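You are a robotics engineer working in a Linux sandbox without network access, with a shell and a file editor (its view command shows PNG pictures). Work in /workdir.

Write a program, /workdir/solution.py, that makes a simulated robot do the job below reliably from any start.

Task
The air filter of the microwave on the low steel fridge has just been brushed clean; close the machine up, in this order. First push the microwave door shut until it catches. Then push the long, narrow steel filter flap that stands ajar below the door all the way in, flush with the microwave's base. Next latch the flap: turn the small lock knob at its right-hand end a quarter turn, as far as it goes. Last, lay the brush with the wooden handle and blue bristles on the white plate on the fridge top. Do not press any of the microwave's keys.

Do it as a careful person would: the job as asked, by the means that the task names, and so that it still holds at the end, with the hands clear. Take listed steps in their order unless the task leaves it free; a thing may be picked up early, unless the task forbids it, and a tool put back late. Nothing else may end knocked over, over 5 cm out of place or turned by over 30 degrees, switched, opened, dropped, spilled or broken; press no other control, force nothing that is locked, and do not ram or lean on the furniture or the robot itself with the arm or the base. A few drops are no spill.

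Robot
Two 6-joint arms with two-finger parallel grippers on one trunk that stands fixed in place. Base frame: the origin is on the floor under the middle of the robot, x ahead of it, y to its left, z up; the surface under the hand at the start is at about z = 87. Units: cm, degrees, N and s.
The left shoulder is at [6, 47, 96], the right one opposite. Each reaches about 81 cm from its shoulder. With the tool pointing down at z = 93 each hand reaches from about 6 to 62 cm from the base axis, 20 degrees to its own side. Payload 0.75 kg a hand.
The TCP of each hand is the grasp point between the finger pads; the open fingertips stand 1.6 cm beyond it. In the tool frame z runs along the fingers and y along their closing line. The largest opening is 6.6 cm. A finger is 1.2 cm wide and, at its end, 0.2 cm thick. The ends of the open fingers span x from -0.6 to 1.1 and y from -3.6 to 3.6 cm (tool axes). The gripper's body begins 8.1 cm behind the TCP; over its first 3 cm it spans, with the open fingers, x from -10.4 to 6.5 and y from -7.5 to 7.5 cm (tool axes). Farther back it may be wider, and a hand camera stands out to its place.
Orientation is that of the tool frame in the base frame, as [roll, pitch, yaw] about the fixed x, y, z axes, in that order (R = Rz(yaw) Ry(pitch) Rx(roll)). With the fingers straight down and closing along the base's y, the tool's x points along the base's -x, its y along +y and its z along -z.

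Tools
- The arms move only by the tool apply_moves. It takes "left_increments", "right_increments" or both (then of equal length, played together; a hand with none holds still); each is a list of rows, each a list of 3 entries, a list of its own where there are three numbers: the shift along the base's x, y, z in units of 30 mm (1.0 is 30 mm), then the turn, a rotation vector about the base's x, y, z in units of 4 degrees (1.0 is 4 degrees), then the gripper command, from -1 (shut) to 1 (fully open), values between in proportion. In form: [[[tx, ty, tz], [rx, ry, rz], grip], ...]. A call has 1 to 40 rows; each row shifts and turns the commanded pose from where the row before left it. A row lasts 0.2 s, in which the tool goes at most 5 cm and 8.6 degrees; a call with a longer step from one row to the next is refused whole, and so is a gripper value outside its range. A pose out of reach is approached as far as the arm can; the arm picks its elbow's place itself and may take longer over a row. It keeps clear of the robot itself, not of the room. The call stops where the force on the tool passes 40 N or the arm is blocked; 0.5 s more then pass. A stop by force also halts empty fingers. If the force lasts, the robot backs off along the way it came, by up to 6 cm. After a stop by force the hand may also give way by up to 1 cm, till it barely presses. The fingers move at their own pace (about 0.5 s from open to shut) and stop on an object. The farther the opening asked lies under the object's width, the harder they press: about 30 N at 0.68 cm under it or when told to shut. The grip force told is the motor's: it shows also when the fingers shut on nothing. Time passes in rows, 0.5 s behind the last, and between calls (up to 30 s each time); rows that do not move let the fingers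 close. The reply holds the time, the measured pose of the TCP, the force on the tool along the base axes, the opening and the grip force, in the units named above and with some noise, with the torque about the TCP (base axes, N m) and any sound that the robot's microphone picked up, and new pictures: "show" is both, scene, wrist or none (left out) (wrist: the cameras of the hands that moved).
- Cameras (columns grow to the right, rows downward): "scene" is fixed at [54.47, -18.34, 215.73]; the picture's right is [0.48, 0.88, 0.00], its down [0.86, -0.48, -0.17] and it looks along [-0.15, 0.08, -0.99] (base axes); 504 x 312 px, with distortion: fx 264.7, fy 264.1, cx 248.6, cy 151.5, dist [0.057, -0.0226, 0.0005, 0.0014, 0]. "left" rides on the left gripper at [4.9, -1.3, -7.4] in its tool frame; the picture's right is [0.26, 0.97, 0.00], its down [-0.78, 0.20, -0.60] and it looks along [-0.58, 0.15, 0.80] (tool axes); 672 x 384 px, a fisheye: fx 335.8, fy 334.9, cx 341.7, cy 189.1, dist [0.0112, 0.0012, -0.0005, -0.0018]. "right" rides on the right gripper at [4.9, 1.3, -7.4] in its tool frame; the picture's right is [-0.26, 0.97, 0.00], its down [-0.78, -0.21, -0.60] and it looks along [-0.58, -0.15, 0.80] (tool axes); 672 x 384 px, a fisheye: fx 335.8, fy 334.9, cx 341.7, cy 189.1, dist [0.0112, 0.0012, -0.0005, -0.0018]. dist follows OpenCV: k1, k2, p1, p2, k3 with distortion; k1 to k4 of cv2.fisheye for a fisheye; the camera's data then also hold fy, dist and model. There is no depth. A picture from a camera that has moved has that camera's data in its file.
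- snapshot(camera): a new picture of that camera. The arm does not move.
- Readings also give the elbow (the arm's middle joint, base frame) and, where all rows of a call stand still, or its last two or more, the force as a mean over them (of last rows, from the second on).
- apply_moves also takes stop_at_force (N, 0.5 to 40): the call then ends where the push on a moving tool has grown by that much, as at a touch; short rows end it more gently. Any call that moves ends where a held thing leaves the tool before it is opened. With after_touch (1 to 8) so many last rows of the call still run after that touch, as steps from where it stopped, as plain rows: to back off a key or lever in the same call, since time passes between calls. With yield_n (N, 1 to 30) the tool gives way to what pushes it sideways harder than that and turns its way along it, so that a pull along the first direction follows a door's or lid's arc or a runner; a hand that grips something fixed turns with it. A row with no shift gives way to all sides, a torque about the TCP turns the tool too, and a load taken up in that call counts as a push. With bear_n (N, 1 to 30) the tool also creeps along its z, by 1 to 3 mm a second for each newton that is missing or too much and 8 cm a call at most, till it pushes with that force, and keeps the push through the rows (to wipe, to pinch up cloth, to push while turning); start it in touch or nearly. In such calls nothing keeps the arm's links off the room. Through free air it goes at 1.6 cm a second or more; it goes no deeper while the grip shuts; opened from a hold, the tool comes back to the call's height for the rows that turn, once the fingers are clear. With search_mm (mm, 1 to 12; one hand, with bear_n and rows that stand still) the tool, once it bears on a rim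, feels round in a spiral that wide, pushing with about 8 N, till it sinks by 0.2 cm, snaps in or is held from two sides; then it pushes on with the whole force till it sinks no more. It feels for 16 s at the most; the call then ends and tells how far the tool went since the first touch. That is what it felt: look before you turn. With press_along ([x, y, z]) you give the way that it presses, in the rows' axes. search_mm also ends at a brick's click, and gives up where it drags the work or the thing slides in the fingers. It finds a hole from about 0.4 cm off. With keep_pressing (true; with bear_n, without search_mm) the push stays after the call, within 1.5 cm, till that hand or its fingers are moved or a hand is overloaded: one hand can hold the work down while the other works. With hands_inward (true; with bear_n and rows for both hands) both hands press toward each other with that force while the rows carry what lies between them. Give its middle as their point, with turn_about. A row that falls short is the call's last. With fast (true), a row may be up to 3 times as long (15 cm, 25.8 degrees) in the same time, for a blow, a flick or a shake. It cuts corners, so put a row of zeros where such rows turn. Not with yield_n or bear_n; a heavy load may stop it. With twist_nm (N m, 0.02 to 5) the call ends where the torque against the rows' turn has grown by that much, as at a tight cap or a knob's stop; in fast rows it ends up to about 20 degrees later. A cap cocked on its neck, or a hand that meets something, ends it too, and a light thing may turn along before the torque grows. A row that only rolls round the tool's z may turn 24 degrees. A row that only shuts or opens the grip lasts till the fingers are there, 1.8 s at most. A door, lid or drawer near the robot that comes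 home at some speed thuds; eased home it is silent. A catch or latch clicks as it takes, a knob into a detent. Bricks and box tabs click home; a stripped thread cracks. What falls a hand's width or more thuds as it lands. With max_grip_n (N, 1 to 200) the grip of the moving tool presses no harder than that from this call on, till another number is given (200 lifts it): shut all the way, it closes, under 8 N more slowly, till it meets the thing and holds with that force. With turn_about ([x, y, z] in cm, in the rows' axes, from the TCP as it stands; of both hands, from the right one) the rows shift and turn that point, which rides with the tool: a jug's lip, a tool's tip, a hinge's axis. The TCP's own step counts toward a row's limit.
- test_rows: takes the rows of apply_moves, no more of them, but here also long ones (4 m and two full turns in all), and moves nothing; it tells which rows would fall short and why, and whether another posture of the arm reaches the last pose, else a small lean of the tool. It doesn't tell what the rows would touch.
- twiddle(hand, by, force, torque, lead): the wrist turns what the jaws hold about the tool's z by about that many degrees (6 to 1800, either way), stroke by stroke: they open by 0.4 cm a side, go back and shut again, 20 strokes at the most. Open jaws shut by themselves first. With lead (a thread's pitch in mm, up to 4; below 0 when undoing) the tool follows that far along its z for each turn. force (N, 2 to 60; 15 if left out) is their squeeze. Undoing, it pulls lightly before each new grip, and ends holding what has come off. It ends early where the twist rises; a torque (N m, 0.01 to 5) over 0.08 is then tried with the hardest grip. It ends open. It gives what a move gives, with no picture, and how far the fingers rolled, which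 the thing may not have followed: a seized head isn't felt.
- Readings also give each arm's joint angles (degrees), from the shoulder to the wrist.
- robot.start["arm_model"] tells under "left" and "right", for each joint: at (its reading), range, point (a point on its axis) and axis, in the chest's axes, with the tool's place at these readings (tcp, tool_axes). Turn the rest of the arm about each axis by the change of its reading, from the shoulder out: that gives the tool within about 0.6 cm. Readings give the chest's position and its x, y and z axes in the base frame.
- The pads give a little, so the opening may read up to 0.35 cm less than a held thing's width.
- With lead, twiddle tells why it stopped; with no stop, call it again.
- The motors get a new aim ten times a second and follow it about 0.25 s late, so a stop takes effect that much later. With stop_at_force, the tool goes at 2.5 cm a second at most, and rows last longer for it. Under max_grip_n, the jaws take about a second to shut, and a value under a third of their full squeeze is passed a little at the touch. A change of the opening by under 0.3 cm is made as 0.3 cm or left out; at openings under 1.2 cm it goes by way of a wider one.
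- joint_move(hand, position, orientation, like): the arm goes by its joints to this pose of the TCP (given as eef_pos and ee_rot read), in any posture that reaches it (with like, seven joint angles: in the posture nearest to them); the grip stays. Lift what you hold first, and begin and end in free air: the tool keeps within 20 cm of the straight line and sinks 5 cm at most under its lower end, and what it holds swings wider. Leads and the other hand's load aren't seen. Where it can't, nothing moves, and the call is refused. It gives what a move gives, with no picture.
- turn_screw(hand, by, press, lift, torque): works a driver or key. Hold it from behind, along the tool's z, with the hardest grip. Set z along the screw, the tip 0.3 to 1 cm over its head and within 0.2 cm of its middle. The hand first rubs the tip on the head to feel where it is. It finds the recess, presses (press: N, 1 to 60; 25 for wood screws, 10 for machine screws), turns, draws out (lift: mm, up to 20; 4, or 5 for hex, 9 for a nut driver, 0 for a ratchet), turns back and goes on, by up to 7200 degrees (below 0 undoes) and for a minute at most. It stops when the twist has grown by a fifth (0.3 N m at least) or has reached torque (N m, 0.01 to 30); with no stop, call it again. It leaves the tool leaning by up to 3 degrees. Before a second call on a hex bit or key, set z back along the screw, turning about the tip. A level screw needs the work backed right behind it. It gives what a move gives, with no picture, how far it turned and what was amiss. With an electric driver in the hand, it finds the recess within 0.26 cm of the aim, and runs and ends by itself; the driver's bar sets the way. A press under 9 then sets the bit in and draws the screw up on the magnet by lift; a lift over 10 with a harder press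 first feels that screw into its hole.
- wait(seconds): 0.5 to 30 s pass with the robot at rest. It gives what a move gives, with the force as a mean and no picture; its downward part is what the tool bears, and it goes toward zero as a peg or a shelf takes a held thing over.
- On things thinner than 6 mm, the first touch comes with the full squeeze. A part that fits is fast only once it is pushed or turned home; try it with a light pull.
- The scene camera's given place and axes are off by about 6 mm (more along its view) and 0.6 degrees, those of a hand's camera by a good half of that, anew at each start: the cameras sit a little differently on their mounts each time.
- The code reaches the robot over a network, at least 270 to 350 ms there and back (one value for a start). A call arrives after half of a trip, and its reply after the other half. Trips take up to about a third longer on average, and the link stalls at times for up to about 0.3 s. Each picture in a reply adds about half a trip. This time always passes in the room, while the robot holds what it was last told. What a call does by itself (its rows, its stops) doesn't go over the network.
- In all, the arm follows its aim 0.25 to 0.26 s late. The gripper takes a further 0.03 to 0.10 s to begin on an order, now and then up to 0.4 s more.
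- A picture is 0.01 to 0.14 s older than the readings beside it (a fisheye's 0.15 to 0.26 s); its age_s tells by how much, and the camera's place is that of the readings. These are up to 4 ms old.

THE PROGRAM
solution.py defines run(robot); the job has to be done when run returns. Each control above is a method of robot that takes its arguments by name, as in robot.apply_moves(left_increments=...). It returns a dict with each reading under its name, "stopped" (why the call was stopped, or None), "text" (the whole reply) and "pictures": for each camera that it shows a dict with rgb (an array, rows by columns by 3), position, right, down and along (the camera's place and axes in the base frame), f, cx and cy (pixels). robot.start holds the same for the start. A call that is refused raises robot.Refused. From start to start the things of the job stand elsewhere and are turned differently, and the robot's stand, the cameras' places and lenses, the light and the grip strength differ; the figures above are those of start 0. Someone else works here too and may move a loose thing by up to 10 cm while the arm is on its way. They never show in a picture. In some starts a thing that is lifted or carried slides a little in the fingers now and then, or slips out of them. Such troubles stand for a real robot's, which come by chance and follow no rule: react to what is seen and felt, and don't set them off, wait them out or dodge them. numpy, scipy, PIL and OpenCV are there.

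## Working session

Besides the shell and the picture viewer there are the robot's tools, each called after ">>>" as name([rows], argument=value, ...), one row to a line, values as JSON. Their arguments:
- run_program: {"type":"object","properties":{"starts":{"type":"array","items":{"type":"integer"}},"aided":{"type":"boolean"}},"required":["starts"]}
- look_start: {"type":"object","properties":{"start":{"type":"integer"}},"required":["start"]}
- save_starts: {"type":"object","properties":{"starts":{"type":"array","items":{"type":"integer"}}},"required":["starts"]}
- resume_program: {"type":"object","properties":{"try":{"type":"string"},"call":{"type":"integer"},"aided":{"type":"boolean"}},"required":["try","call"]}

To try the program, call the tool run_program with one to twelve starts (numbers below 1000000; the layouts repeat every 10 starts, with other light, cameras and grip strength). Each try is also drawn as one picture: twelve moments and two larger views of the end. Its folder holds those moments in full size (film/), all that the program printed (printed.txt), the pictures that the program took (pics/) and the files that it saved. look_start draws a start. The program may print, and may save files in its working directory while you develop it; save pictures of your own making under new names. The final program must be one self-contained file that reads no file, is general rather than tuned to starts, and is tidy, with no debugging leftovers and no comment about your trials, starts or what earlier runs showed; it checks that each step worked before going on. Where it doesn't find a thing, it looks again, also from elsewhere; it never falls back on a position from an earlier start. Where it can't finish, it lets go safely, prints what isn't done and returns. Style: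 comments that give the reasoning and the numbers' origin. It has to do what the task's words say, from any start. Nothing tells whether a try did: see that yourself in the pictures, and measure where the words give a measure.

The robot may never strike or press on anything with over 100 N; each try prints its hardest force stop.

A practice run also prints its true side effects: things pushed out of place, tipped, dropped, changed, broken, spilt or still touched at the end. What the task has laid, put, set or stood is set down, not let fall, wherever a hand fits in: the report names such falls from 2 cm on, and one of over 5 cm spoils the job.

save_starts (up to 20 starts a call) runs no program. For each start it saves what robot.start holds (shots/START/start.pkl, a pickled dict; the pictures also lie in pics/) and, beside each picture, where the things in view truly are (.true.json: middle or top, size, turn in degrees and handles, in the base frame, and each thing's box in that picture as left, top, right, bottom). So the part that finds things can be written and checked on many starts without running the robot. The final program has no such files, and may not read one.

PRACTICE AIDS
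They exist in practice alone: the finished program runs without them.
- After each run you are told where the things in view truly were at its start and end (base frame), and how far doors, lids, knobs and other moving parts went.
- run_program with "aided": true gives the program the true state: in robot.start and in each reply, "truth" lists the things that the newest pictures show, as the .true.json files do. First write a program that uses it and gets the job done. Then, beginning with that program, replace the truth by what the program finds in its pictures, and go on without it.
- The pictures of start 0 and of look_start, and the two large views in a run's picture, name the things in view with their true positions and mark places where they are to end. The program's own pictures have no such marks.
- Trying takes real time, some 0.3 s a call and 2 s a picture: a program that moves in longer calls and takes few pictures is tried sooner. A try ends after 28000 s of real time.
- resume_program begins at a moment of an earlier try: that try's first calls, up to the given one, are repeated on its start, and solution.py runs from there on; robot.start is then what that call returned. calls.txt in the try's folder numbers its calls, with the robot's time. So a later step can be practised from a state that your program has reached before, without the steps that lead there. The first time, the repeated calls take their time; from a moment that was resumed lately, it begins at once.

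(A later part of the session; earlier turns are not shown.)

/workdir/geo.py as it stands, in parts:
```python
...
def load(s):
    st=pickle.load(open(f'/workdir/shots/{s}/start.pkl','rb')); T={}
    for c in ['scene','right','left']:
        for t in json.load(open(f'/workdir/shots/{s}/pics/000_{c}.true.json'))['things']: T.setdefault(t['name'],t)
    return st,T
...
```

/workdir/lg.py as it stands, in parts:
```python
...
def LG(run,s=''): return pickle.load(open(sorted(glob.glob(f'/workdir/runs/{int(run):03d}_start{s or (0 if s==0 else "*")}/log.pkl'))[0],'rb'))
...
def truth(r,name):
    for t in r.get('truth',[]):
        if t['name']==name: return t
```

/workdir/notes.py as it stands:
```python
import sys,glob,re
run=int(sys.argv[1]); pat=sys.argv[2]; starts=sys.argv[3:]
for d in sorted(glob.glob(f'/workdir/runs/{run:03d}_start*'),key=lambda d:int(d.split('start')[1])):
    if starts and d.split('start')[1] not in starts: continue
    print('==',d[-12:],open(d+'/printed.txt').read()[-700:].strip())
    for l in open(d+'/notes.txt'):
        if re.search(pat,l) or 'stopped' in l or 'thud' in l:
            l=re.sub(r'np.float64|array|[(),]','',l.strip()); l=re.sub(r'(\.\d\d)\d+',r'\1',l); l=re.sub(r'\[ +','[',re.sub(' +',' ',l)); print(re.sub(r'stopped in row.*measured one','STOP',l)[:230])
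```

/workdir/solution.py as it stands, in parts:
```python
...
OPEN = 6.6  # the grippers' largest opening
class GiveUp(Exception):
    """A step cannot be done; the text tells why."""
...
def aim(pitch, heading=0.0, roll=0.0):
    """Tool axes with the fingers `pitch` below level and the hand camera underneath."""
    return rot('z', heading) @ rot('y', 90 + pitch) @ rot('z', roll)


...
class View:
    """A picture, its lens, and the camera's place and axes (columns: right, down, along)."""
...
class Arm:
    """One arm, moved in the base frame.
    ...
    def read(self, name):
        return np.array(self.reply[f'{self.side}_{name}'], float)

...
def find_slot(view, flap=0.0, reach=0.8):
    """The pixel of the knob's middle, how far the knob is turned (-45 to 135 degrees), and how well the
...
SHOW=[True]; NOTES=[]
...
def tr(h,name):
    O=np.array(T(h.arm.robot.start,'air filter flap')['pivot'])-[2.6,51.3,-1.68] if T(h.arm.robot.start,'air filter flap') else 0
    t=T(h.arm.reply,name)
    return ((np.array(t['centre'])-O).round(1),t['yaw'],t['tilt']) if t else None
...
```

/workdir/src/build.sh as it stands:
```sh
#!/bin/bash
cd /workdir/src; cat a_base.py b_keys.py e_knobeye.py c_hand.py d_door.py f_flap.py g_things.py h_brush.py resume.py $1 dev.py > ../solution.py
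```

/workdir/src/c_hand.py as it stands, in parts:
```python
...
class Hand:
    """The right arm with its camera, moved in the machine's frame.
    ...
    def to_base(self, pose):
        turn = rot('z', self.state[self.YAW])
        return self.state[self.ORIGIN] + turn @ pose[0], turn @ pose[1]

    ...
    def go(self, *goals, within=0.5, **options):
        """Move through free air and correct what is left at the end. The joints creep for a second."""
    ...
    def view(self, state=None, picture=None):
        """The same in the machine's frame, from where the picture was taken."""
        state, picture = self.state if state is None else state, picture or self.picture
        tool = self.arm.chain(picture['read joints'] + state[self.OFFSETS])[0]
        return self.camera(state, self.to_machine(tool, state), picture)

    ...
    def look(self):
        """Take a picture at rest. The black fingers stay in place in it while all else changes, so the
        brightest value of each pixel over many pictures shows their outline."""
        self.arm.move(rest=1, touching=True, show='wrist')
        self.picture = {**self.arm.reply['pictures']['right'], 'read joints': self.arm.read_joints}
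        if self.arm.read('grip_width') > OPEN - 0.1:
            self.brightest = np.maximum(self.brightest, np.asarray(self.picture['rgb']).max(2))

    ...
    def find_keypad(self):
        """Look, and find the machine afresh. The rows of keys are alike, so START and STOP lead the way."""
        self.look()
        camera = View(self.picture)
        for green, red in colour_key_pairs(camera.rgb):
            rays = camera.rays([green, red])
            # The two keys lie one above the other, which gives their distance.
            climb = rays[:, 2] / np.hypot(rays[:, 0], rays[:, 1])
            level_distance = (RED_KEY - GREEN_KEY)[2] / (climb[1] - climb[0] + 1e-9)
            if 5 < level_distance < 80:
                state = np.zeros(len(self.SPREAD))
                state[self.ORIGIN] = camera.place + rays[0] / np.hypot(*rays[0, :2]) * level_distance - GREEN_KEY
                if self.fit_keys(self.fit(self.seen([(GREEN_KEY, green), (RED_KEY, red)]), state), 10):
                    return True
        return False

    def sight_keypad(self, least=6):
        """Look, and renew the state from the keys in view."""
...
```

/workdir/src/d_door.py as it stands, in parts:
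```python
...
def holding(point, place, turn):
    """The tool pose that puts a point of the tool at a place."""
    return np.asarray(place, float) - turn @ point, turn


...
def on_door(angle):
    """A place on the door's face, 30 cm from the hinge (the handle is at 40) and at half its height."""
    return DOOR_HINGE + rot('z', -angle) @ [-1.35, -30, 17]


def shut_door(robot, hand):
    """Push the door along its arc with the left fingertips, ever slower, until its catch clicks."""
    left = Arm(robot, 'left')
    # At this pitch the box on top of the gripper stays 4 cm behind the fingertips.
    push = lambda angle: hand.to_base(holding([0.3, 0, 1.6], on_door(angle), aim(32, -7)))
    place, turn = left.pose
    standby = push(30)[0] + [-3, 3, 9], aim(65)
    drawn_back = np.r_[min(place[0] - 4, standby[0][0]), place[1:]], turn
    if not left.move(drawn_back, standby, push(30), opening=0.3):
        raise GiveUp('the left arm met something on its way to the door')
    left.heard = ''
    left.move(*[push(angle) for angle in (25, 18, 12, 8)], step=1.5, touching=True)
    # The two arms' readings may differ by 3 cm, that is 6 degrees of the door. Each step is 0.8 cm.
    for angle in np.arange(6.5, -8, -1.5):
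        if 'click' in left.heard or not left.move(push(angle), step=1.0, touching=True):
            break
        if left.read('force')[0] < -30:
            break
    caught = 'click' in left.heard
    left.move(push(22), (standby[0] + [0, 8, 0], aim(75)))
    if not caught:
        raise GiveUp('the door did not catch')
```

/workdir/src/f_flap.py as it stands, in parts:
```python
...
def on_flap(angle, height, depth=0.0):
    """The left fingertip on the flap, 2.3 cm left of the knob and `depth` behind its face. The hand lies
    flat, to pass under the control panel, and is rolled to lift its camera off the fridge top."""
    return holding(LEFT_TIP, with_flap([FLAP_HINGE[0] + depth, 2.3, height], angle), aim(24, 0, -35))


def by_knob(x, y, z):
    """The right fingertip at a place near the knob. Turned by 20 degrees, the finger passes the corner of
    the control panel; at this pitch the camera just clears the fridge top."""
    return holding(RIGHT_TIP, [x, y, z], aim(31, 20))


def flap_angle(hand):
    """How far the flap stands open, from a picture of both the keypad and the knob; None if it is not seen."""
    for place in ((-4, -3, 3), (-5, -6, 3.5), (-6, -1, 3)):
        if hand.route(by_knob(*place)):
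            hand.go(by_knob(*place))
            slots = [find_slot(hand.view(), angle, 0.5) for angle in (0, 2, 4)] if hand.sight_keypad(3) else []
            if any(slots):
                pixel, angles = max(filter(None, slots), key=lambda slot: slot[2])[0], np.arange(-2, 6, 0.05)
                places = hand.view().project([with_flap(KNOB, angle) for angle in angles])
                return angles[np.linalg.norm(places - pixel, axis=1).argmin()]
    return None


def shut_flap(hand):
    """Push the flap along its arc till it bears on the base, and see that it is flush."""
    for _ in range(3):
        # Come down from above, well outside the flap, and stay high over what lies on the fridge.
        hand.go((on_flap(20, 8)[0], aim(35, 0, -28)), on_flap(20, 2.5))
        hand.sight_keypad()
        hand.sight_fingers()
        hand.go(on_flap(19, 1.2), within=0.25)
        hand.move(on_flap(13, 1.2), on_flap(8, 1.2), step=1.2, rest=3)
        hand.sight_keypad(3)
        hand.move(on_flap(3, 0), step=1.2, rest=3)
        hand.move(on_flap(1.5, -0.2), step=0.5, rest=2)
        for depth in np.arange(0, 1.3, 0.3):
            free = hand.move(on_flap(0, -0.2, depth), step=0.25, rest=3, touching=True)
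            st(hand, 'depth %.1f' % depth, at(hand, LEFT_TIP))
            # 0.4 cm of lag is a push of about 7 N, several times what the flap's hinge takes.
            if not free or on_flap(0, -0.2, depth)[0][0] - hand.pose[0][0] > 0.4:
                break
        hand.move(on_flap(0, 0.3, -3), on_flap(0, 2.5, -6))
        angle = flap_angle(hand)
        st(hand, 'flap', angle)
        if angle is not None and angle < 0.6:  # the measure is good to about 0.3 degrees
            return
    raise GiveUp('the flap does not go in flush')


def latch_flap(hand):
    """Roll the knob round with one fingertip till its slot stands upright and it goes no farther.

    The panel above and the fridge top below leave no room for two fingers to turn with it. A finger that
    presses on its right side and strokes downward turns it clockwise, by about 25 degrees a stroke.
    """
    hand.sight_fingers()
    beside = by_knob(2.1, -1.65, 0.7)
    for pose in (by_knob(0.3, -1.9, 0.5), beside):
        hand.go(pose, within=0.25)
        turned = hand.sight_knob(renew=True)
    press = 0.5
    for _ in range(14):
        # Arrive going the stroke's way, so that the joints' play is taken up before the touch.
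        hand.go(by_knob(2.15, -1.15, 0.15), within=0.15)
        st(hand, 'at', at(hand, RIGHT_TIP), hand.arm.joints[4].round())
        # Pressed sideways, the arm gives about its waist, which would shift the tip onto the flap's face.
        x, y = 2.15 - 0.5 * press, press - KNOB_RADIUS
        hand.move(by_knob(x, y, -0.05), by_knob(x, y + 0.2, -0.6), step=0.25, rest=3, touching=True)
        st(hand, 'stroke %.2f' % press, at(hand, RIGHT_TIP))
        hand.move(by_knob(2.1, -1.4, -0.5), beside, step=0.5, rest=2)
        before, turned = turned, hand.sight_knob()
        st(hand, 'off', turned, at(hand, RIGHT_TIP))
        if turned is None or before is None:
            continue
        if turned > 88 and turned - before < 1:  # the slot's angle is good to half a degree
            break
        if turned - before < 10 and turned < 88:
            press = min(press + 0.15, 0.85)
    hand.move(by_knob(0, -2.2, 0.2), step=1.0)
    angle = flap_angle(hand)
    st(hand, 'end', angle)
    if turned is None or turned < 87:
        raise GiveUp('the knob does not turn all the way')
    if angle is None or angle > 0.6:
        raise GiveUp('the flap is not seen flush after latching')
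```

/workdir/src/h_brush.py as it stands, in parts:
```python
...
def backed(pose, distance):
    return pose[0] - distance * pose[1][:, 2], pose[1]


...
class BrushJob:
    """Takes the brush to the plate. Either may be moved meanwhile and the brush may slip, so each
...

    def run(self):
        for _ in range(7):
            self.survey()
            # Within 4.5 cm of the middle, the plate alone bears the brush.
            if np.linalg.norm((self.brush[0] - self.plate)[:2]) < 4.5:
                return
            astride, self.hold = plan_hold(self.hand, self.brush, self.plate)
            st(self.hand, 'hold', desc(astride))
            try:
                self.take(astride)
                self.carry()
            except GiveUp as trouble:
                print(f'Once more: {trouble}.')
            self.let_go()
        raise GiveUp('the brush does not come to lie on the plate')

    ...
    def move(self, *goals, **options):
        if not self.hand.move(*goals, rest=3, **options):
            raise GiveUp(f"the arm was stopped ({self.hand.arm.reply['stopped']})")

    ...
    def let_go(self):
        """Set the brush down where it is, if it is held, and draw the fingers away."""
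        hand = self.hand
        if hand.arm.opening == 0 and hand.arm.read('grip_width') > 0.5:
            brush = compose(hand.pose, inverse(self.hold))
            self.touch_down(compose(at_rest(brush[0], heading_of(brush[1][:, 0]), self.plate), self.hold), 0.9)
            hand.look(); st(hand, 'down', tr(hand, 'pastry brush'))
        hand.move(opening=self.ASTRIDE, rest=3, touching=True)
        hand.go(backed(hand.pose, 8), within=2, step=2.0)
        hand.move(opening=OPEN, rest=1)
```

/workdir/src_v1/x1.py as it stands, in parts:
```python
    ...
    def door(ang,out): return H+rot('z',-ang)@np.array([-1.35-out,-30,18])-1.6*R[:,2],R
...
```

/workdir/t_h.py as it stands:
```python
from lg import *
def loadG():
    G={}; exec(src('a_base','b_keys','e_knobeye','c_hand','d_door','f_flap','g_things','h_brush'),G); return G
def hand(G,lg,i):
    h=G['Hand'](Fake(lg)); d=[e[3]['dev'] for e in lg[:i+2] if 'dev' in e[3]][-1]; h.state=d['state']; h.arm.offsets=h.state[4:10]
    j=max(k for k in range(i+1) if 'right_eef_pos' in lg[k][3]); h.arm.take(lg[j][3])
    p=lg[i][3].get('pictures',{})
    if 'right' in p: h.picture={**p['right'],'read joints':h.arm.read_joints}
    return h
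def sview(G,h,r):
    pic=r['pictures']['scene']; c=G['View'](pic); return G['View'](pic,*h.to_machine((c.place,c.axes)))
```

```bash
cd /workdir; python3 - <<'E'
from t_h import *
G=loadG()
for run,s in ((14,9),(11,9),(14,3),(14,1)):
    lg=LG(run,s); last=None; O=np.array(truth(lg[0][3],'air filter flap')['pivot'])-[2.6,51.3,-1.68]
    for i,e in enumerate(lg[:56]):
        b=truth(e[3],'pastry brush')
        if b and (b['centre'],b['yaw'])!=last: last=(b['centre'],b['yaw']); print(run,s,i,e[0][-30:],last)
cam=np.array([(6.5,y,z) for y in (-1,1.3,3.4) for z in (-8.1,-11)]+[(5.5,1.3,-6.5)])
for n,p in (('flap20',G['on_flap'](20,2.5)),('flap19',G['on_flap'](19,1.2)),('flap8',G['on_flap'](8,1.2)),('flap3',G['on_flap'](3,0)),('flap0',G['on_flap'](0,-.2)),('knob',G['by_knob'](2.1,-.7,-.6)),('angle',G['by_knob'](-4,-3,3))):
    P=p[0]+cam@p[1].T; k=P[:,2].argmin(); tips=p[0]+np.array([[.86,3.3,1.6],[.86,-3.3,1.6]])@p[1].T; print(n,'cam low',(P[k]+[0,0,1.68]).round(1),'tips',(tips+[0,0,1.68]).round(1).tolist())
from geo import load
for s in range(10):
    st,T=load(s); b=T['pastry brush']; pv=T['air filter flap']['pivot']; c=np.array(b['centre'][:2])-[pv[0]-2.6,pv[1]-51.3]; d=10.3*G['rot']('z',b['yaw'])[:2,0]; print(s,'head',(c+d).round(0),'tail',(c-d).round(0),end=' | ')
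E
```

```text
14 9 0 start ([33.5, -17.8, 87.6], -66.0)
14 9 50  latch_flap/move/move ([33.4, -17.8, 87.6], -65.0)
11 9 0 start ([33.5, -17.8, 87.6], -66.0)
14 3 0 start ([40.4, -25.9, 87.6], -150.0)
14 1 0 start ([41.9, -25.0, 87.6], -55.0)
flap20 cam low [-25.2   1.5   3.1] tips [[-14.5, 4.6, 3.4], [-12.9, -0.8, 6.9]]
flap19 cam low [-24.4   1.2   1.8] tips [[-13.7, 4.4, 2.1], [-12.1, -1.0, 5.6]]
flap8 cam low [-15.3  -1.    1.8] tips [[-4.6, 2.2, 2.1], [-3.0, -3.2, 5.6]]
flap3 cam low [-11.1  -1.4   0.6] tips [[-0.3, 1.8, 0.9], [1.2, -3.6, 4.4]]
flap0 cam low [-8.5 -1.5  0.4] tips [[2.3, 1.7, 0.7], [3.8, -3.7, 4.2]]
knob cam low [-9.7 -2.6  0.3] tips [[-0.7, 5.3, 0.2], [1.6, -0.9, 0.2]]
angle cam low [-15.8  -4.9   3.9] tips [[-6.8, 3.0, 3.8], [-4.5, -3.2, 3.8]]
0 head [ 6. -5.] tail [ -4. -23.] | 1 head [ -1. -23.] tail [-13.  -6.] | 2 head [-11. -13.] tail [ 9. -7.] | 3 head [-12. -20.] tail [  5. -10.] | 4 head [-6. -5.] tail [ -5. -25.] | 5 head [ -5. -13.] tail [  4. -31.] | 6 head [ -1. -11.] tail [-16. -25.] | 7 head [  3. -10.] tail [ -2. -30.] | 8 head [ -7. -25.] tail [-12.  -5.] | 9 head [ -6. -16.] tail [-15.   3.] | 
```

```bash
cd /workdir; python3 - <<'E'
s=open('src/f_flap.py').read()
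s=s.replace('''            slots = [find_slot(hand.view(), angle, 0.5) for angle in (0, 2, 4)] if hand.sight_keypad(3) else []
''','''            hand.sight_keypad(3)
            slots = [find_slot(hand.view(), angle, 0.5) for angle in (0, 2, 4)]
''')
s=s.replace("for pose in (by_knob(0.3, -1.9, 0.5), beside):","for pose in (by_knob(0.3, -2.1, 1.0), beside):")
s=s.replace("        hand.move(by_knob(2.1, -1.4, -0.5), beside, step=0.5, rest=2)\n","        hand.go(by_knob(2.1, -1.4, -0.5), beside, within=0.3, step=0.5)\n")
s=s.replace("    hand.move(by_knob(0, -2.2, 0.2), step=1.0)\n","    hand.move(by_knob(0, -2.4, 1.2), step=1.0)\n")
s=s.replace("        hand.move(on_flap(0, 0.3, -3), on_flap(0, 2.5, -6))","        hand.move(on_flap(0, 0.8, -3), on_flap(0, 2.5, -6))")
open('src/f_flap.py','w').write(s)

s=open('src/c_hand.py').read()
s=s.replace('''        self.look()
        camera = View(self.picture)
''','''        self.look()
        del self.sightings[1:]
        camera = View(self.picture)
''')
open('src/c_hand.py','w').write(s)

s=open('src/d_door.py').read()
a=s.index("def shut_door")
s=s[:a]+'''def shut_door(hand):
    """Push the door along its arc with the left fingertips, ever slower, until its catch clicks."""
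    left = Arm(hand.arm.robot, 'left')
    # At this pitch the box on top of the gripper stays 4 cm behind the fingertips.
    push = lambda angle: hand.to_base(holding([0.3, 0, 1.6], on_door(angle), aim(32, -7)))
    standby = push(30)[0] + [-3, 3, 9], aim(65)
    for _ in range(3):
        place, turn = left.pose
        drawn_back = np.r_[min(place[0] - 4, standby[0][0]), place[1:]], turn
        if not left.move(drawn_back, standby, push(30), opening=0.3):
            continue
        left.move(*[push(angle) for angle in (25, 18, 12, 8)], step=1.5, touching=True)
        # The two arms' readings may differ by 3 cm, that is 6 degrees of the door. Each step is 0.8 cm.
        # The door takes under 15 N, so 30 N is its stop.
        for angle in np.arange(6.5, -8, -1.5):
            if 'click' in left.heard or left.read('force')[0] < -30 or not left.move(push(angle), step=1.0, touching=True):
                break
        left.move(push(22), (standby[0] + [0, 8, 0], aim(75)))
        if 'click' in left.heard:
            return
    raise GiveUp('its catch did not click')
'''
open('src/d_door.py','w').write(s)

s=open('src/h_brush.py').read()
s=s.replace('''    def run(self):
        for _ in range(7):''','''    def run(self):
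        for _ in range(10):''')
s=s.replace("            hand.look(); st(hand, 'down', tr(hand, 'pastry brush'))\n","")
s=s.replace('''            raise GiveUp(f"the arm was stopped ({self.hand.arm.reply['stopped']})")''','''            raise GiveUp(self.hand.arm.reply['stopped'].split(';')[0])''')
open('src/h_brush.py','w').write(s)
E
cat > src/z_run.py <<'E'


# ---------------------------------------------------------------- the whole job

def withdraw(hand):
    """Open the fingers and draw them back. The brush is never more than 5 cm over what would catch it."""
    try:
        hand.arm.move(opening=OPEN, rest=3, touching=True)
        hand.arm.move(backed(hand.arm.pose, 6), step=1.5)
    except (GiveUp, hand.arm.robot.Refused) as trouble:
        print(f'The right hand stays where it is: {trouble}.')


def run(robot):
    hand = Hand(robot)
    steps = [('find the microwave', find_machine), ('shut the door', shut_door), ('push the flap in', shut_flap),
             ('latch the flap', latch_flap), ('lay the brush on the plate', lambda hand: BrushJob(hand).run())]
    for done, (name, step) in enumerate(steps):
        try:
            step(hand)
        except (GiveUp, robot.Refused) as trouble:
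            print(f'Could not {name}: {trouble}. Not done: {", ".join(name for name, _ in steps[done:])}.')
            withdraw(hand)
            return
    print('The door is shut, the flap is in and latched, and the brush lies on the plate.')
E
python3 - <<'E'
s=open('/workdir/src/f_flap.py').read()
s=s.rstrip('\n')+"\n    hand.go(by_knob(-6, -4, 8), within=2)\n    SHOW[0] = False\n"
open('/workdir/src/f_flap.py','w').write(s)
E
src/build.sh z_run.py; python3 -c "import ast;ast.parse(open('/workdir/solution.py').read())"
```

```text
(no output)
```

>>> run_program(starts=[4,6,7,8,12,15], aided=true)

```text
start 4: the program ran to its end; ended at 159 s after 96 calls; force stops 0; side effects: none; picture: runs/016_start4/film.png
truly, at the start (base frame, cm): microwave door middle [42.5, 20.7, 107.2], turned to 20.0 degrees (shut 0.0, open 105.0); air filter flap middle [44.8, 15.0, 88.6], turned to 15.0 degrees (shut 0.0, open 60.0); filter lock knob middle [37.8, -9.1, 88.7], turned to 90.0 degrees (shut 0.0, open 90.0); pastry brush middle [43.8, -25.9, 87.6], turned 93.0 degrees; side plate middle [66.8, -26.9, 88.0], turned 84.0 degrees; medium power key middle [49.0, -5.2, 109.7], slid to -0.0 (shut 0.0, open 0.2); chicken drumette middle [60.2, 23.4, 96.4], turned 33.0 degrees; chicken wing flat middle [65.3, 12.1, 96.4], turned -166.0 degrees; wing dish middle [64.3, 18.4, 95.7], turned -90.0 degrees
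truly, at the end (base frame, cm): microwave door middle [49.9, 19.4, 107.2], turned to 0.0 degrees (shut 0.0, open 105.0); air filter flap middle [51.6, 14.1, 88.6], turned to 0.1 degrees (shut 0.0, open 60.0); filter lock knob middle [51.0, -11.0, 88.6], turned to 0.0 degrees (shut 0.0, open 90.0); pastry brush middle [65.5, -27.2, 89.4], turned 19.0 degrees; side plate middle [66.8, -26.9, 88.0], turned 84.0 degrees; half power key middle [49.0, -5.2, 111.8], slid to -0.0 (shut 0.0, open 0.2); medium power key middle [49.0, -5.2, 109.7], slid to -0.0 (shut 0.0, open 0.2); full power key middle [49.0, -5.2, 107.7], slid to -0.0 (shut 0.0, open 0.2); time key middle [49.0, -5.2, 104.9], slid to -0.0 (shut 0.0, open 0.2); chicken drumette middle [60.2, 23.4, 96.4], turned 33.0 degrees; wing dish middle [64.3, 18.4, 95.7], turned -90.0 degrees
truly, parts that move: microwave door turns from 0 (shut) to 105 (open) degrees: 20 at the start, 0 to 20 on the way, 0 at the end; air filter flap turns from 0 (shut) to 60 (open) degrees: 15 at the start, -0 to 15 on the way, 0.1 at the end; filter lock knob turns from 0 (shut) to 90 (open) degrees: 90 at the start, -0 to 90 on the way, 0 at the end; medium power key slides from 0 (shut) to 2 (open) mm: -0 at the start, -0 to -0 on the way, -0 at the end; number two key slides from 0 (shut) to 2 (open) mm: -0 at the start, -0 to -0 on the way, -0 at the end; number four key slides from 0 (shut) to 2 (open) mm: -0 at the start, -0 to -0 on the way, -0 at the end; number six key slides from 0 (shut) to 2 (open) mm: -0 at the start, -0 to -0 on the way, -0 at the end; defrost key slides from 0 (shut) to 2 (open) mm: -0 at the start, -0 to -0 on the way, -0 at the end
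The door is shut, the flap is in and latched, and the brush lies on the plate.

start 6: the program ran to its end; ended at 154 s after 91 calls; force stops 0; side effects: none; picture: runs/016_start6/film.png
truly, at the start (base frame, cm): microwave door middle [42.5, 15.7, 107.2], turned to 20.0 degrees (shut 0.0, open 105.0); air filter flap middle [44.8, 10.0, 88.6], turned to 15.0 degrees (shut 0.0, open 60.0); filter lock knob middle [37.8, -14.1, 88.7], turned to 90.0 degrees (shut 0.0, open 90.0); pastry brush middle [40.2, -34.1, 87.6], turned 44.0 degrees; side plate middle [65.5, -38.8, 88.0], turned 96.0 degrees; defrost key middle [49.0, -10.2, 113.8], slid to -0.0 (shut 0.0, open 0.2); half power key middle [49.0, -10.2, 111.8], slid to -0.0 (shut 0.0, open 0.2); medium power key middle [49.0, -10.2, 109.7], slid to -0.0 (shut 0.0, open 0.2); full power key middle [49.0, -10.2, 107.7], slid to -0.0 (shut 0.0, open 0.2); time key middle [49.0, -10.2, 104.9], slid to -0.0 (shut 0.0, open 0.2)
truly, at the end (base frame, cm): microwave door middle [49.9, 14.4, 107.2], turned to 0.0 degrees (shut 0.0, open 105.0); pastry brush middle [64.4, -39.3, 89.4], turned 8.0 degrees; side plate middle [65.5, -38.8, 88.0], turned 96.0 degrees; chicken wing flat middle [60.9, 11.8, 96.3], turned -66.0 degrees; wing dish middle [64.3, 13.4, 95.7], turned -90.0 degrees; chicken wing flat middle [65.3, 7.1, 96.4], turned -166.0 degrees
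truly, parts that move: microwave door turns from 0 (shut) to 105 (open) degrees: 20 at the start, -0 to 20 on the way, 0 at the end; air filter flap turns from 0 (shut) to 60 (open) degrees: 15 at the start, -0 to 15 on the way, 0 at the end; filter lock knob turns from 0 (shut) to 90 (open) degrees: 90 at the start, -0 to 90 on the way, -0 at the end; defrost key slides from 0 (shut) to 2 (open) mm: -0 at the start, -0 to -0 on the way, -0 at the end; half power key slides from 0 (shut) to 2 (open) mm: -0 at the start, -0 to -0 on the way, -0 at the end; medium power key slides from 0 (shut) to 2 (open) mm: -0 at the start, -0 to -0 on the way, -0 at the end; full power key slides from 0 (shut) to 2 (open) mm: -0 at the start, -0 to -0 on the way, -0 at the end; time key slides from 0 (shut) to 2 (open) mm: -0 at the start, -0 to -0 on the way, -0 at the end
The door is shut, the flap is in and latched, and the brush lies on the plate.

start 7: the program ran to its end; ended at 182 s after 104 calls; force stops 0; side effects: none; picture: runs/016_start7/film.png
truly, at the start (base frame, cm): microwave door middle [37.5, 20.7, 107.2], turned to 20.0 degrees (shut 0.0, open 105.0); air filter flap middle [39.8, 15.0, 88.6], turned to 15.0 degrees (shut 0.0, open 60.0); filter lock knob middle [32.8, -9.1, 88.7], turned to 90.0 degrees (shut 0.0, open 90.0); pastry brush middle [44.3, -30.7, 87.6], turned 74.0 degrees; side plate middle [63.4, -27.6, 88.0], turned 71.0 degrees; number two key middle [44.0, -9.7, 113.1], slid to -0.0 (shut 0.0, open 0.2); number four key middle [44.0, -9.7, 109.6], slid to -0.0 (shut 0.0, open 0.2); number six key middle [44.0, -9.7, 106.1], slid to -0.0 (shut 0.0, open 0.2); number eight key middle [44.0, -9.7, 102.5], slid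 to -0.0 (shut 0.0, open 0.2); number zero key middle [44.0, -9.7, 99.0], slid to -0.0 (shut 0.0, open 0.2); ten more seconds key middle [44.0, -8.6, 96.2], slid to -0.0 (shut 0.0, open 0.2); chicken wing flat middle [55.9, 16.8, 96.3], turned -66.0 degrees
truly, at the end (base frame, cm): microwave door middle [44.9, 19.4, 107.2], turned to 0.0 degrees (shut 0.0, open 105.0); pastry brush middle [62.6, -28.0, 89.5], turned 19.0 degrees; side plate middle [63.4, -27.6, 88.0], turned 71.0 degrees; wing dish middle [59.3, 18.4, 95.7], turned -90.0 degrees
truly, parts that move: microwave door turns from 0 (shut) to 105 (open) degrees: 20 at the start, -0 to 20 on the way, 0 at the end; air filter flap turns from 0 (shut) to 60 (open) degrees: 15 at the start, -0 to 15 on the way, 0 at the end; filter lock knob turns from 0 (shut) to 90 (open) degrees: 90 at the start, -0 to 90 on the way, -0 at the end; number two key slides from 0 (shut) to 2 (open) mm: -0 at the start, -0 to -0 on the way, -0 at the end; number four key slides from 0 (shut) to 2 (open) mm: -0 at the start, -0 to -0 on the way, -0 at the end; number six key slides from 0 (shut) to 2 (open) mm: -0 at the start, -0 to -0 on the way, -0 at the end; number eight key slides from 0 (shut) to 2 (open) mm: -0 at the start, -0 to -0 on the way, -0 at the end; number zero key slides from 0 (shut) to 2 (open) mm: -0 at the start, -0 to -0 on the way, -0 at the end
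Once more: the fingers missed the handle.
The door is shut, the flap is in and latched, and the brush lies on the plate.

start 8: the program ran to its end; ended at 210 s after 119 calls; force stops 0; side effects: none; picture: runs/016_start8/film.png
truly, at the start (base frame, cm): microwave door middle [42.5, 20.7, 107.2], turned to 20.0 degrees (shut 0.0, open 105.0); air filter flap middle [44.8, 15.0, 88.6], turned to 15.0 degrees (shut 0.0, open 60.0); filter lock knob middle [37.8, -9.1, 88.7], turned to 90.0 degrees (shut 0.0, open 90.0); pastry brush middle [39.3, -25.9, 87.6], turned -74.0 degrees; side plate middle [64.2, -30.8, 88.0], turned -112.0 degrees; stop key middle [49.0, -5.2, 102.1], slid to -0.0 (shut 0.0, open 0.2); double portion key middle [49.0, -5.2, 96.2], slid to -0.0 (shut 0.0, open 0.2)
truly, at the end (base frame, cm): microwave door middle [49.9, 19.4, 107.2], turned to 0.0 degrees (shut 0.0, open 105.0); pastry brush middle [63.1, -30.9, 89.4], turned 17.0 degrees; side plate middle [64.2, -30.8, 88.0], turned -112.0 degrees; full power key middle [49.0, -5.2, 107.7], slid to -0.0 (shut 0.0, open 0.2); time key middle [49.0, -5.2, 104.9], slid to -0.0 (shut 0.0, open 0.2); stop key middle [49.0, -5.2, 102.1], slid to -0.0 (shut 0.0, open 0.2); double portion key middle [49.0, -5.2, 96.2], slid to -0.0 (shut 0.0, open 0.2); wing dish middle [64.2, 18.4, 95.7], turned -90.0 degrees; chicken wing flat middle [67.8, 19.6, 96.5], turned -70.0 degrees
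truly, parts that move: microwave door turns from 0 (shut) to 105 (open) degrees: 20 at the start, 0 to 20 on the way, 0 at the end; air filter flap turns from 0 (shut) to 60 (open) degrees: 15 at the start, -0 to 15 on the way, 0.1 at the end; filter lock knob turns from 0 (shut) to 90 (open) degrees: 90 at the start, -0 to 90 on the way, -0 at the end; stop key slides from 0 (shut) to 2 (open) mm: -0 at the start, -0 to -0 on the way, -0 at the end; double portion key slides from 0 (shut) to 2 (open) mm: -0 at the start, -0 to -0 on the way, -0 at the end; number two key slides from 0 (shut) to 2 (open) mm: -0 at the start, -0 to -0 on the way, -0 at the end; number four key slides from 0 (shut) to 2 (open) mm: -0 at the start, -0 to -0 on the way, -0 at the end; number six key slides from 0 (shut) to 2 (open) mm: -0 at the start, -0 to -0 on the way, -0 at the end
Once more: stopped in row 6 (right hand): the held thing left the tool.
The door is shut, the flap is in and latched, and the brush lies on the plate.

start 12: the program ran to its end; ended at 152 s after 89 calls; force stops 0; side effects: none; picture: runs/016_start12/film.png
truly, at the start (base frame, cm): microwave door middle [42.5, 20.7, 107.2], turned to 20.0 degrees (shut 0.0, open 105.0); air filter flap middle [44.8, 15.0, 88.6], turned to 15.0 degrees (shut 0.0, open 60.0); filter lock knob middle [37.8, -9.1, 88.7], turned to 90.0 degrees (shut 0.0, open 90.0); pastry brush middle [47.7, -20.8, 87.6], turned -162.0 degrees; side plate middle [73.4, -30.4, 88.0], turned -26.0 degrees; number two key middle [49.0, -9.7, 113.1], slid to -0.0 (shut 0.0, open 0.2); number four key middle [49.0, -9.7, 109.6], slid to -0.0 (shut 0.0, open 0.2); number six key middle [49.0, -9.7, 106.1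], slid to -0.0 (shut 0.0, open 0.2); number eight key middle [49.0, -9.7, 102.5], slid to -0.0 (shut 0.0, open 0.2); number zero key middle [49.0, -9.7, 99.0], slid to -0.0 (shut 0.0, open 0.2); ten more seconds key middle [49.0, -8.6, 96.2], slid to -0.0 (shut 0.0, open 0.2)
truly, at the end (base frame, cm): microwave door middle [49.9, 19.4, 107.2], turned to 0.0 degrees (shut 0.0, open 105.0); pastry brush middle [71.9, -30.7, 89.3], turned -166.0 degrees; side plate middle [73.4, -30.4, 88.0], turned -26.0 degrees; medium power key middle [49.0, -5.2, 109.7], slid to -0.0 (shut 0.0, open 0.2); ten more seconds key middle [49.0, -8.6, 96.2], slid to -0.0 (shut 0.0, open 0.2); wing dish middle [64.2, 18.4, 95.7], turned -90.0 degrees
truly, parts that move: microwave door turns from 0 (shut) to 105 (open) degrees: 20 at the start, 0 to 20 on the way, 0 at the end; air filter flap turns from 0 (shut) to 60 (open) degrees: 15 at the start, -0 to 15 on the way, 0 at the end; filter lock knob turns from 0 (shut) to 90 (open) degrees: 90 at the start, -0 to 90 on the way, 0.1 at the end; number two key slides from 0 (shut) to 2 (open) mm: -0 at the start, -0 to -0 on the way, -0 at the end; number four key slides from 0 (shut) to 2 (open) mm: -0 at the start, -0 to -0 on the way, -0 at the end; number six key slides from 0 (shut) to 2 (open) mm: -0 at the start, -0 to -0 on the way, -0 at the end; number eight key slides from 0 (shut) to 2 (open) mm: -0 at the start, -0 to -0 on the way, -0 at the end; number zero key slides from 0 (shut) to 2 (open) mm: -0 at the start, -0 to -0 on the way, -0 at the end
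The door is shut, the flap is in and latched, and the brush lies on the plate.

start 15: the program ran to its end; ended at 169 s after 101 calls; force stops 0; side effects: none; picture: runs/016_start15/film.png
truly, at the start (base frame, cm): microwave door middle [47.5, 20.7, 107.2], turned to 20.0 degrees (shut 0.0, open 105.0); air filter flap middle [49.8, 15.0, 88.6], turned to 15.0 degrees (shut 0.0, open 60.0); filter lock knob middle [42.8, -9.1, 88.7], turned to 90.0 degrees (shut 0.0, open 90.0); pastry brush middle [53.6, -33.1, 87.6], turned 117.0 degrees; side plate middle [76.4, -34.0, 88.0], turned 179.0 degrees; number two key middle [54.0, -9.7, 113.1], slid to -0.0 (shut 0.0, open 0.2); number four key middle [54.0, -9.7, 109.6], slid to -0.0 (shut 0.0, open 0.2); number one key middle [54.0, -7.5, 113.1], slid to -0.0 (shut 0.0, open 0.2); number three key middle [54.0, -7.5, 109.6], slid to -0.0 (shut 0.0, open 0.2); number six key middle [54.0, -9.7, 106.1], slid to -0.0 (shut 0.0, open 0.2); number five key middle [54.0, -7.5, 106.1], slid to -0.0 (shut 0.0, open 0.2); number eight key middle [54.0, -9.7, 102.5], slid to -0.0 (shut 0.0, open 0.2); number seven key middle [54.0, -7.5, 102.5], slid to -0.0 (shut 0.0, open 0.2); number zero key middle [54.0, -9.7, 99.0], slid to -0.0 (shut 0.0, open 0.2); number nine key middle [54.0, -7.5, 99.0], slid to -0.0 (shut 0.0, open 0.2); ten more seconds key middle [54.0, -8.6, 96.2], slid to -0.0 (shut 0.0, open 0.2)
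truly, at the end (base frame, cm): microwave door middle [54.9, 19.4, 107.2], turned to 0.0 degrees (shut 0.0, open 105.0); pastry brush middle [74.3, -34.5, 89.2], turned -169.0 degrees; side plate middle [76.4, -34.0, 88.0], turned 179.0 degrees; defrost key middle [54.0, -5.2, 113.8], slid to -0.0 (shut 0.0, open 0.2); half power key middle [54.0, -5.2, 111.8], slid to -0.0 (shut 0.0, open 0.2); medium power key middle [54.0, -5.2, 109.7], slid to -0.0 (shut 0.0, open 0.2); chicken drumette middle [62.4, 15.6, 96.5], turned 110.0 degrees; chicken wing flat middle [65.9, 16.8, 96.3], turned -66.0 degrees; wing dish middle [69.3, 18.4, 95.7], turned -90.0 degrees
truly, parts that move: microwave door turns from 0 (shut) to 105 (open) degrees: 20 at the start, 0 to 20 on the way, 0 at the end; air filter flap turns from 0 (shut) to 60 (open) degrees: 15 at the start, -0 to 15 on the way, 0 at the end; filter lock knob turns from 0 (shut) to 90 (open) degrees: 90 at the start, -0 to 90 on the way, 0.2 at the end; number two key slides from 0 (shut) to 2 (open) mm: -0 at the start, -0 to -0 on the way, -0 at the end; number four key slides from 0 (shut) to 2 (open) mm: -0 at the start, -0 to -0 on the way, -0 at the end; number one key slides from 0 (shut) to 2 (open) mm: -0 at the start, -0 to -0 on the way, -0 at the end; number three key slides from 0 (shut) to 2 (open) mm: -0 at the start, -0 to -0 on the way, -0 at the end; number six key slides from 0 (shut) to 2 (open) mm: -0 at the start, -0 to -0 on the way, -0 at the end
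The door is shut, the flap is in and latched, and the brush lies on the plate.
```

```bash
cd /workdir; python3 notes.py 16 'stroke' | cut -c1-90 | awk '/==/{printf "\n%s\n",$2;next}{sub(/stroke /,"");sub(/ 6\.[56][0-9]* /," ");printf "%s; ",$0}'; echo; python3 notes.py 16 'near|shut|survey| h ' 7 | head -14; python3 notes.py 16 'survey' 8;  python3 notes.py 16 ' h ' 15; python3 - <<'E'
from lg import *
for run,s in ((16,7),(16,8),(14,1),(14,9)):
    lg=LG(run,s); print(s)
    k=[i for i,e in enumerate(lg) if e[3].get('dev',{}).get('tag')=='shut'][0]
    for i in range(k-2,k+4):
        r=lg[i][3]; b=truth(r,'pastry brush'); print('  ',i,lg[i][0][-22:],r.get('time_s'),r.get('right_eef_pos'),r.get('right_grip_width'),r.get('right_finger_force'),b and (b['centre'],b['yaw'],b['tilt']),r.get('heard',''))
E
```

```text
s/016_start4
30 0.50 [2.29 -0.69 -0.71] F [-10 -16 5] -0.0 44.5; 38 0.50 [2.26 -0.7 -0.68] F [-7 -14 7] 0.1 14.7; 46 0.50 [2.35 -0.71 -0.67] F [-8 -16 6] -0.0 -0.0; 52 0.50 [2.42 -0.75 -0.64] F [-6 -10 5] 0.1 -0.0; 
s/016_start6
30 0.50 [2.16 -0.58 -0.73] F [-8 -14 6] -0.0 53.7; 38 0.50 [2.1 -0.57 -0.74] F [-10 -14 7] -0.0 7.3; 43 0.50 [2.39 -0.84 -0.33] F [-12 -14 7] -0.0 -0.0; 48 0.50 [2.36 -0.78 -0.54] F [-9 -13 5] -0.0 -0.0; 
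s/016_start7
The door is shut, the flap is in and latched, and the brush lies on the plate.; 30 0.50 [2.24 -0.68 -0.73] F [-7 -15 6] -0.0 54.7; 38 0.50 [2.17 -0.83 -0.43] F [-8 -15 6] -0.0 27.7; 43 0.50 [2.22 -0.67 -0.73] F [-6 -14 7] -0.0 0.5; 49 0.50 [2.28 -0.89 -0.43] F [-6 -14 6] -0.0 -0.0; 
s/016_start8
The door is shut, the flap is in and latched, and the brush lies on the plate.; 31 0.50 [2.41 -0.72 -0.7 ] F [-5 -12 5] 0.1 57.7; 36 0.50 [2.02 -0.65 -0.7 ] F [-9 -16 5] 0.0 22.2; 44 0.50 [2.5 -0.85 -0. ] F [-9 -15 6] -0.0 12.7; 51 0.50 [2.41 -0.86 0.01] F [-10 -17 7] -0.0 -0.0; 56 0.50 [2.25 -0.84 -0.47] F [-7 -13 4] 0.1 -0.0; 
/016_start12
32 0.50 [2.18 -0.64 -0.69] F [-8 -14 6] 0.0 56.7; 39 0.50 [2.13 -0.69 -0.63] F [-8 -14 4] 0.0 22.4; 44 0.50 [2.27 -0.65 -0.69] F [-10 -16 6] -0.0 -0.0; 50 0.50 [2.21 -0.67 -0.65] F [-11 -14 5] -0.0 -0.0; 
/016_start15
31 0.50 [2.09 -0.61 -0.7 ] F [-9 -12 6] 0.0 71.7; 37 0.50 [2.4 -0.78 -0.51] F [-10 -14 7] 0.0 43.4; 44 0.50 [1.77 -0.41 -0.69] F [-9 -11 5] -0.0 41.7; 50 0.65 [2.22 -0.62 -0.69] F [-11 -16 6] -0.0 -0.0; 56 0.65 [2.19 -0.62 -0.69] F [-11 -15 7] 0.0 -0.0; 
== s/016_start7 Once more: the fingers missed the handle.
The door is shut, the flap is in and latched, and the brush lies on the plate.
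57 survey [0.23 -19.91 -1.68] [19.58 -16.76 -1.68] ['plate' 0.87 'brush' 0.97] [0.4 -19.8 -1.1] 74.0 0 [19.5 -16.7 -0.7] 71.0 0 F [-7 -8 -10] 6.59
60 near [0.77 -19.86 -1.68] 73 'brush' 0.98 [0.4 -19.8 -1.1] 74.0 0 F [-10 0 -2] 4.99
62 near [0.74 -19.82 -1.68] 73 'brush' 0.97 [0.4 -19.8 -1.1] 74.0 0 F [1 -1 6] 4.99
64 near [0.81 -19.69 -1.68] 73 'brush' 0.97 [0.4 -19.8 -1.1] 74.0 0 F [-2 -2 4] 4.99
65 h 0.6 [0.45 -0.01 0.32] F [-4 -2 3] 4.99
67 shut 18.2 F [7 2 -4] 0.0
72 survey [0.55 -20. -1.68] [19.65 -16.82 -1.68] ['plate' 0.87 'brush' 0.97] [0.7 -19.8 -1.1] 74.0 0 [19.5 -16.7 -0.7] 71.0 0 F [-5 -10 -11] 6.58
75 near [1.02 -19.86 -1.68] 74 'brush' 0.98 [0.7 -19.8 -1.1] 74.0 0 F [-12 0 -1] 4.98
77 near [1.04 -19.81 -1.68] 73 'brush' 0.97 [0.7 -19.8 -1.1] 74.0 0 F [1 -1 6] 4.98
79 near [1. -19.75 -1.68] 73 'brush' 0.97 [0.7 -19.8 -1.1] 74.0 0 F [2 -1 6] 4.98
80 h 0.6 [0.14 0.1 0.12] F [-11 -3 2] 4.98
81 h 0.3 [0.1 0.02 -0.1 ] F [3 0 5] 4.98
== s/016_start8 Once more: stopped in row 6 (right hand): the held thing left the tool.
The door is shut, the flap is in and latched, and the brush lies on the plate.
64 survey [-9.67 -14.75 -1.68] [15.16 -19.61 -1.68] ['plate' 0.87 'brush' 0.98] [-9.6 -15. -1.1] -74.0 0 [15.3 -19.9 -0.7] -112.0 0 F [-9 -8 -11] 6.6
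83 survey [-9.89 -14.28 -1.68] [15.29 -19.59 -1.68] ['plate' 0.88 'brush' 0.98] [-9.9 -14.5 -1.1] -73.0 0 [15.3 -19.9 -0.7] -112.0 0 F [0 1 -8] 6.6
118 survey [13.58 -19.62 0.16] [15.22 -19.59 -1.68] ['plate' 0.72 'brush' 0.97] [14.2 -20. 0.7] 17.0 1 [15.3 -19.9 -0.7] -112.0 0 F [-8 -9 -12] 6.6
== /016_start15 The door is shut, the flap is in and latched, and the brush lies on the plate.
73 h 0.6 [-0. 0.03 -0.03] F [4 3 6] 5.0
74 h 0.3 [0.08 0.05 0.05] F [2 3 6] 5.0
75 h 0.0 [0.01 -0. 0.08] F [0 -1 7] 4.99
76 h -0.3 [0.06 0.02 0.36] F [2 0 10] 5.04
88 h 0.9 [0.01 -0.1 0.06] F [-2 -1 5] 1.73
89 h 0.6 [-0.04 0.02 0.03] F [0 0 6] 1.73
90 h 0.3 [0.01 -0. 0.19] F [-18 -4 2] 1.73
91 h 0.0 [0.02 -0.03 0.14] F [3 2 5] 1.73
92 h -0.3 [-0.04 -0.05 0.14] F [6 1 7] 1.73
93 h -0.6 [-0. -0.06 0.24] F [-24 -5 1] 1.73
94 h -0.9 [0.08 -0.02 0.44] F [2 0 8] 1.73
7
   65 e/touch_down/move/move 117.4 [44.63, -30.62, 89.67] 4.99 0.1 ([44.3, -30.7, 87.6], 74.0, 0) 
   66 e/touch_down/move/move 118.7 [44.49, -30.53, 89.63] 4.99 0.0 ([44.3, -30.7, 87.6], 74.0, 0) 
   67  take/move/move 120.1 [44.51, -30.47, 89.76] 0.0 18.2 ([44.6, -30.7, 87.6], 74.0, 0) 
   68  let_go/move/move 121.6 [44.53, -30.48, 89.79] 4.98 0.1 ([44.6, -30.7, 87.6], 74.0, 0) 
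   69  let_go/go/move/move 123.4 [43.68, -34.44, 96.92] 4.98 0.1 ([44.6, -30.7, 87.6], 74.0, 0) 
   70  let_go/move/move 124.7 [43.66, -34.57, 97.0] 6.58 0.0 ([44.6, -30.7, 87.6], 74.0, 0) 
8
   75 e/touch_down/move/move 134.4 [39.01, -25.9, 88.7] 5.05 0.3 ([39.3, -25.9, 87.6], -74.0, 0) 
   76 e/touch_down/move/move 135.7 [38.85, -26.01, 88.75] 4.99 0.0 ([39.3, -25.9, 87.6], -74.0, 0) 
   77  take/move/move 137.2 [38.75, -26.03, 88.72] 1.92 31.2 ([39.1, -26.0, 87.6], -73.0, 0) 
   78  take/move/move/move 139.6 [38.81, -25.93, 93.01] 0.0 24.1 ([39.0, -25.4, 87.6], -73.0, 0) 
   79  let_go/move/move 141.1 [38.84, -25.95, 93.02] 4.99 0.1 ([39.0, -25.4, 87.6], -73.0, 0) 
   80  let_go/go/move/move 143.2 [37.99, -22.08, 99.79] 4.99 0.0 ([39.0, -25.4, 87.6], -73.0, 0) 
1
   72 e/touch_down/move/move 127.7 [41.66, -24.28, 88.73] 5.06 1.3 ([41.9, -25.0, 87.6], -55.0, 0) 
   73 e/touch_down/move/move 129.0 [41.54, -24.3, 88.78] 5.0 0.4 ([41.9, -25.0, 87.6], -55.0, 0) 
   74  take/move/move 130.4 [41.48, -24.41, 88.81] 1.87 33.1 ([41.8, -25.1, 87.6], -54.0, 0) 
   75  take/move/move/move 133.1 [41.54, -24.3, 93.49] 0.0 25.1 ([42.6, -23.8, 87.6], -62.0, 0) 
   76  let_go/move/move 134.4 [41.54, -24.3, 93.49] 4.97 0.2 ([42.6, -23.8, 87.6], -62.0, 0) 
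   77  let_go/go/move/move 136.2 [39.34, -21.15, 100.21] 4.97 0.0 ([42.6, -23.8, 87.6], -62.0, 0) 
9
   67 e/touch_down/move/move 121.7 [33.67, -17.25, 89.09] 5.0 0.7 ([33.4, -17.8, 87.6], -65.0, 0) 
   68 e/touch_down/move/move 123.0 [33.52, -17.38, 89.11] 4.99 0.1 ([33.4, -17.8, 87.6], -65.0, 0) 
   69  take/move/move 124.3 [33.39, -17.44, 89.14] 1.85 32.9 ([33.1, -18.0, 87.6], -64.0, 1) 
   70  take/move/move/move 126.9 [33.14, -17.23, 93.65] 0.0 25.7 ([32.5, -17.1, 87.6], -65.0, 0) 
   71  let_go/move/move 128.2 [33.13, -17.24, 93.64] 4.97 0.1 ([32.5, -17.1, 87.6], -65.0, 0) 
   72  let_go/go/move/move 130.3 [31.54, -13.42, 100.1] 4.97 0.0 ([32.5, -17.1, 87.6], -65.0, 0) 
```

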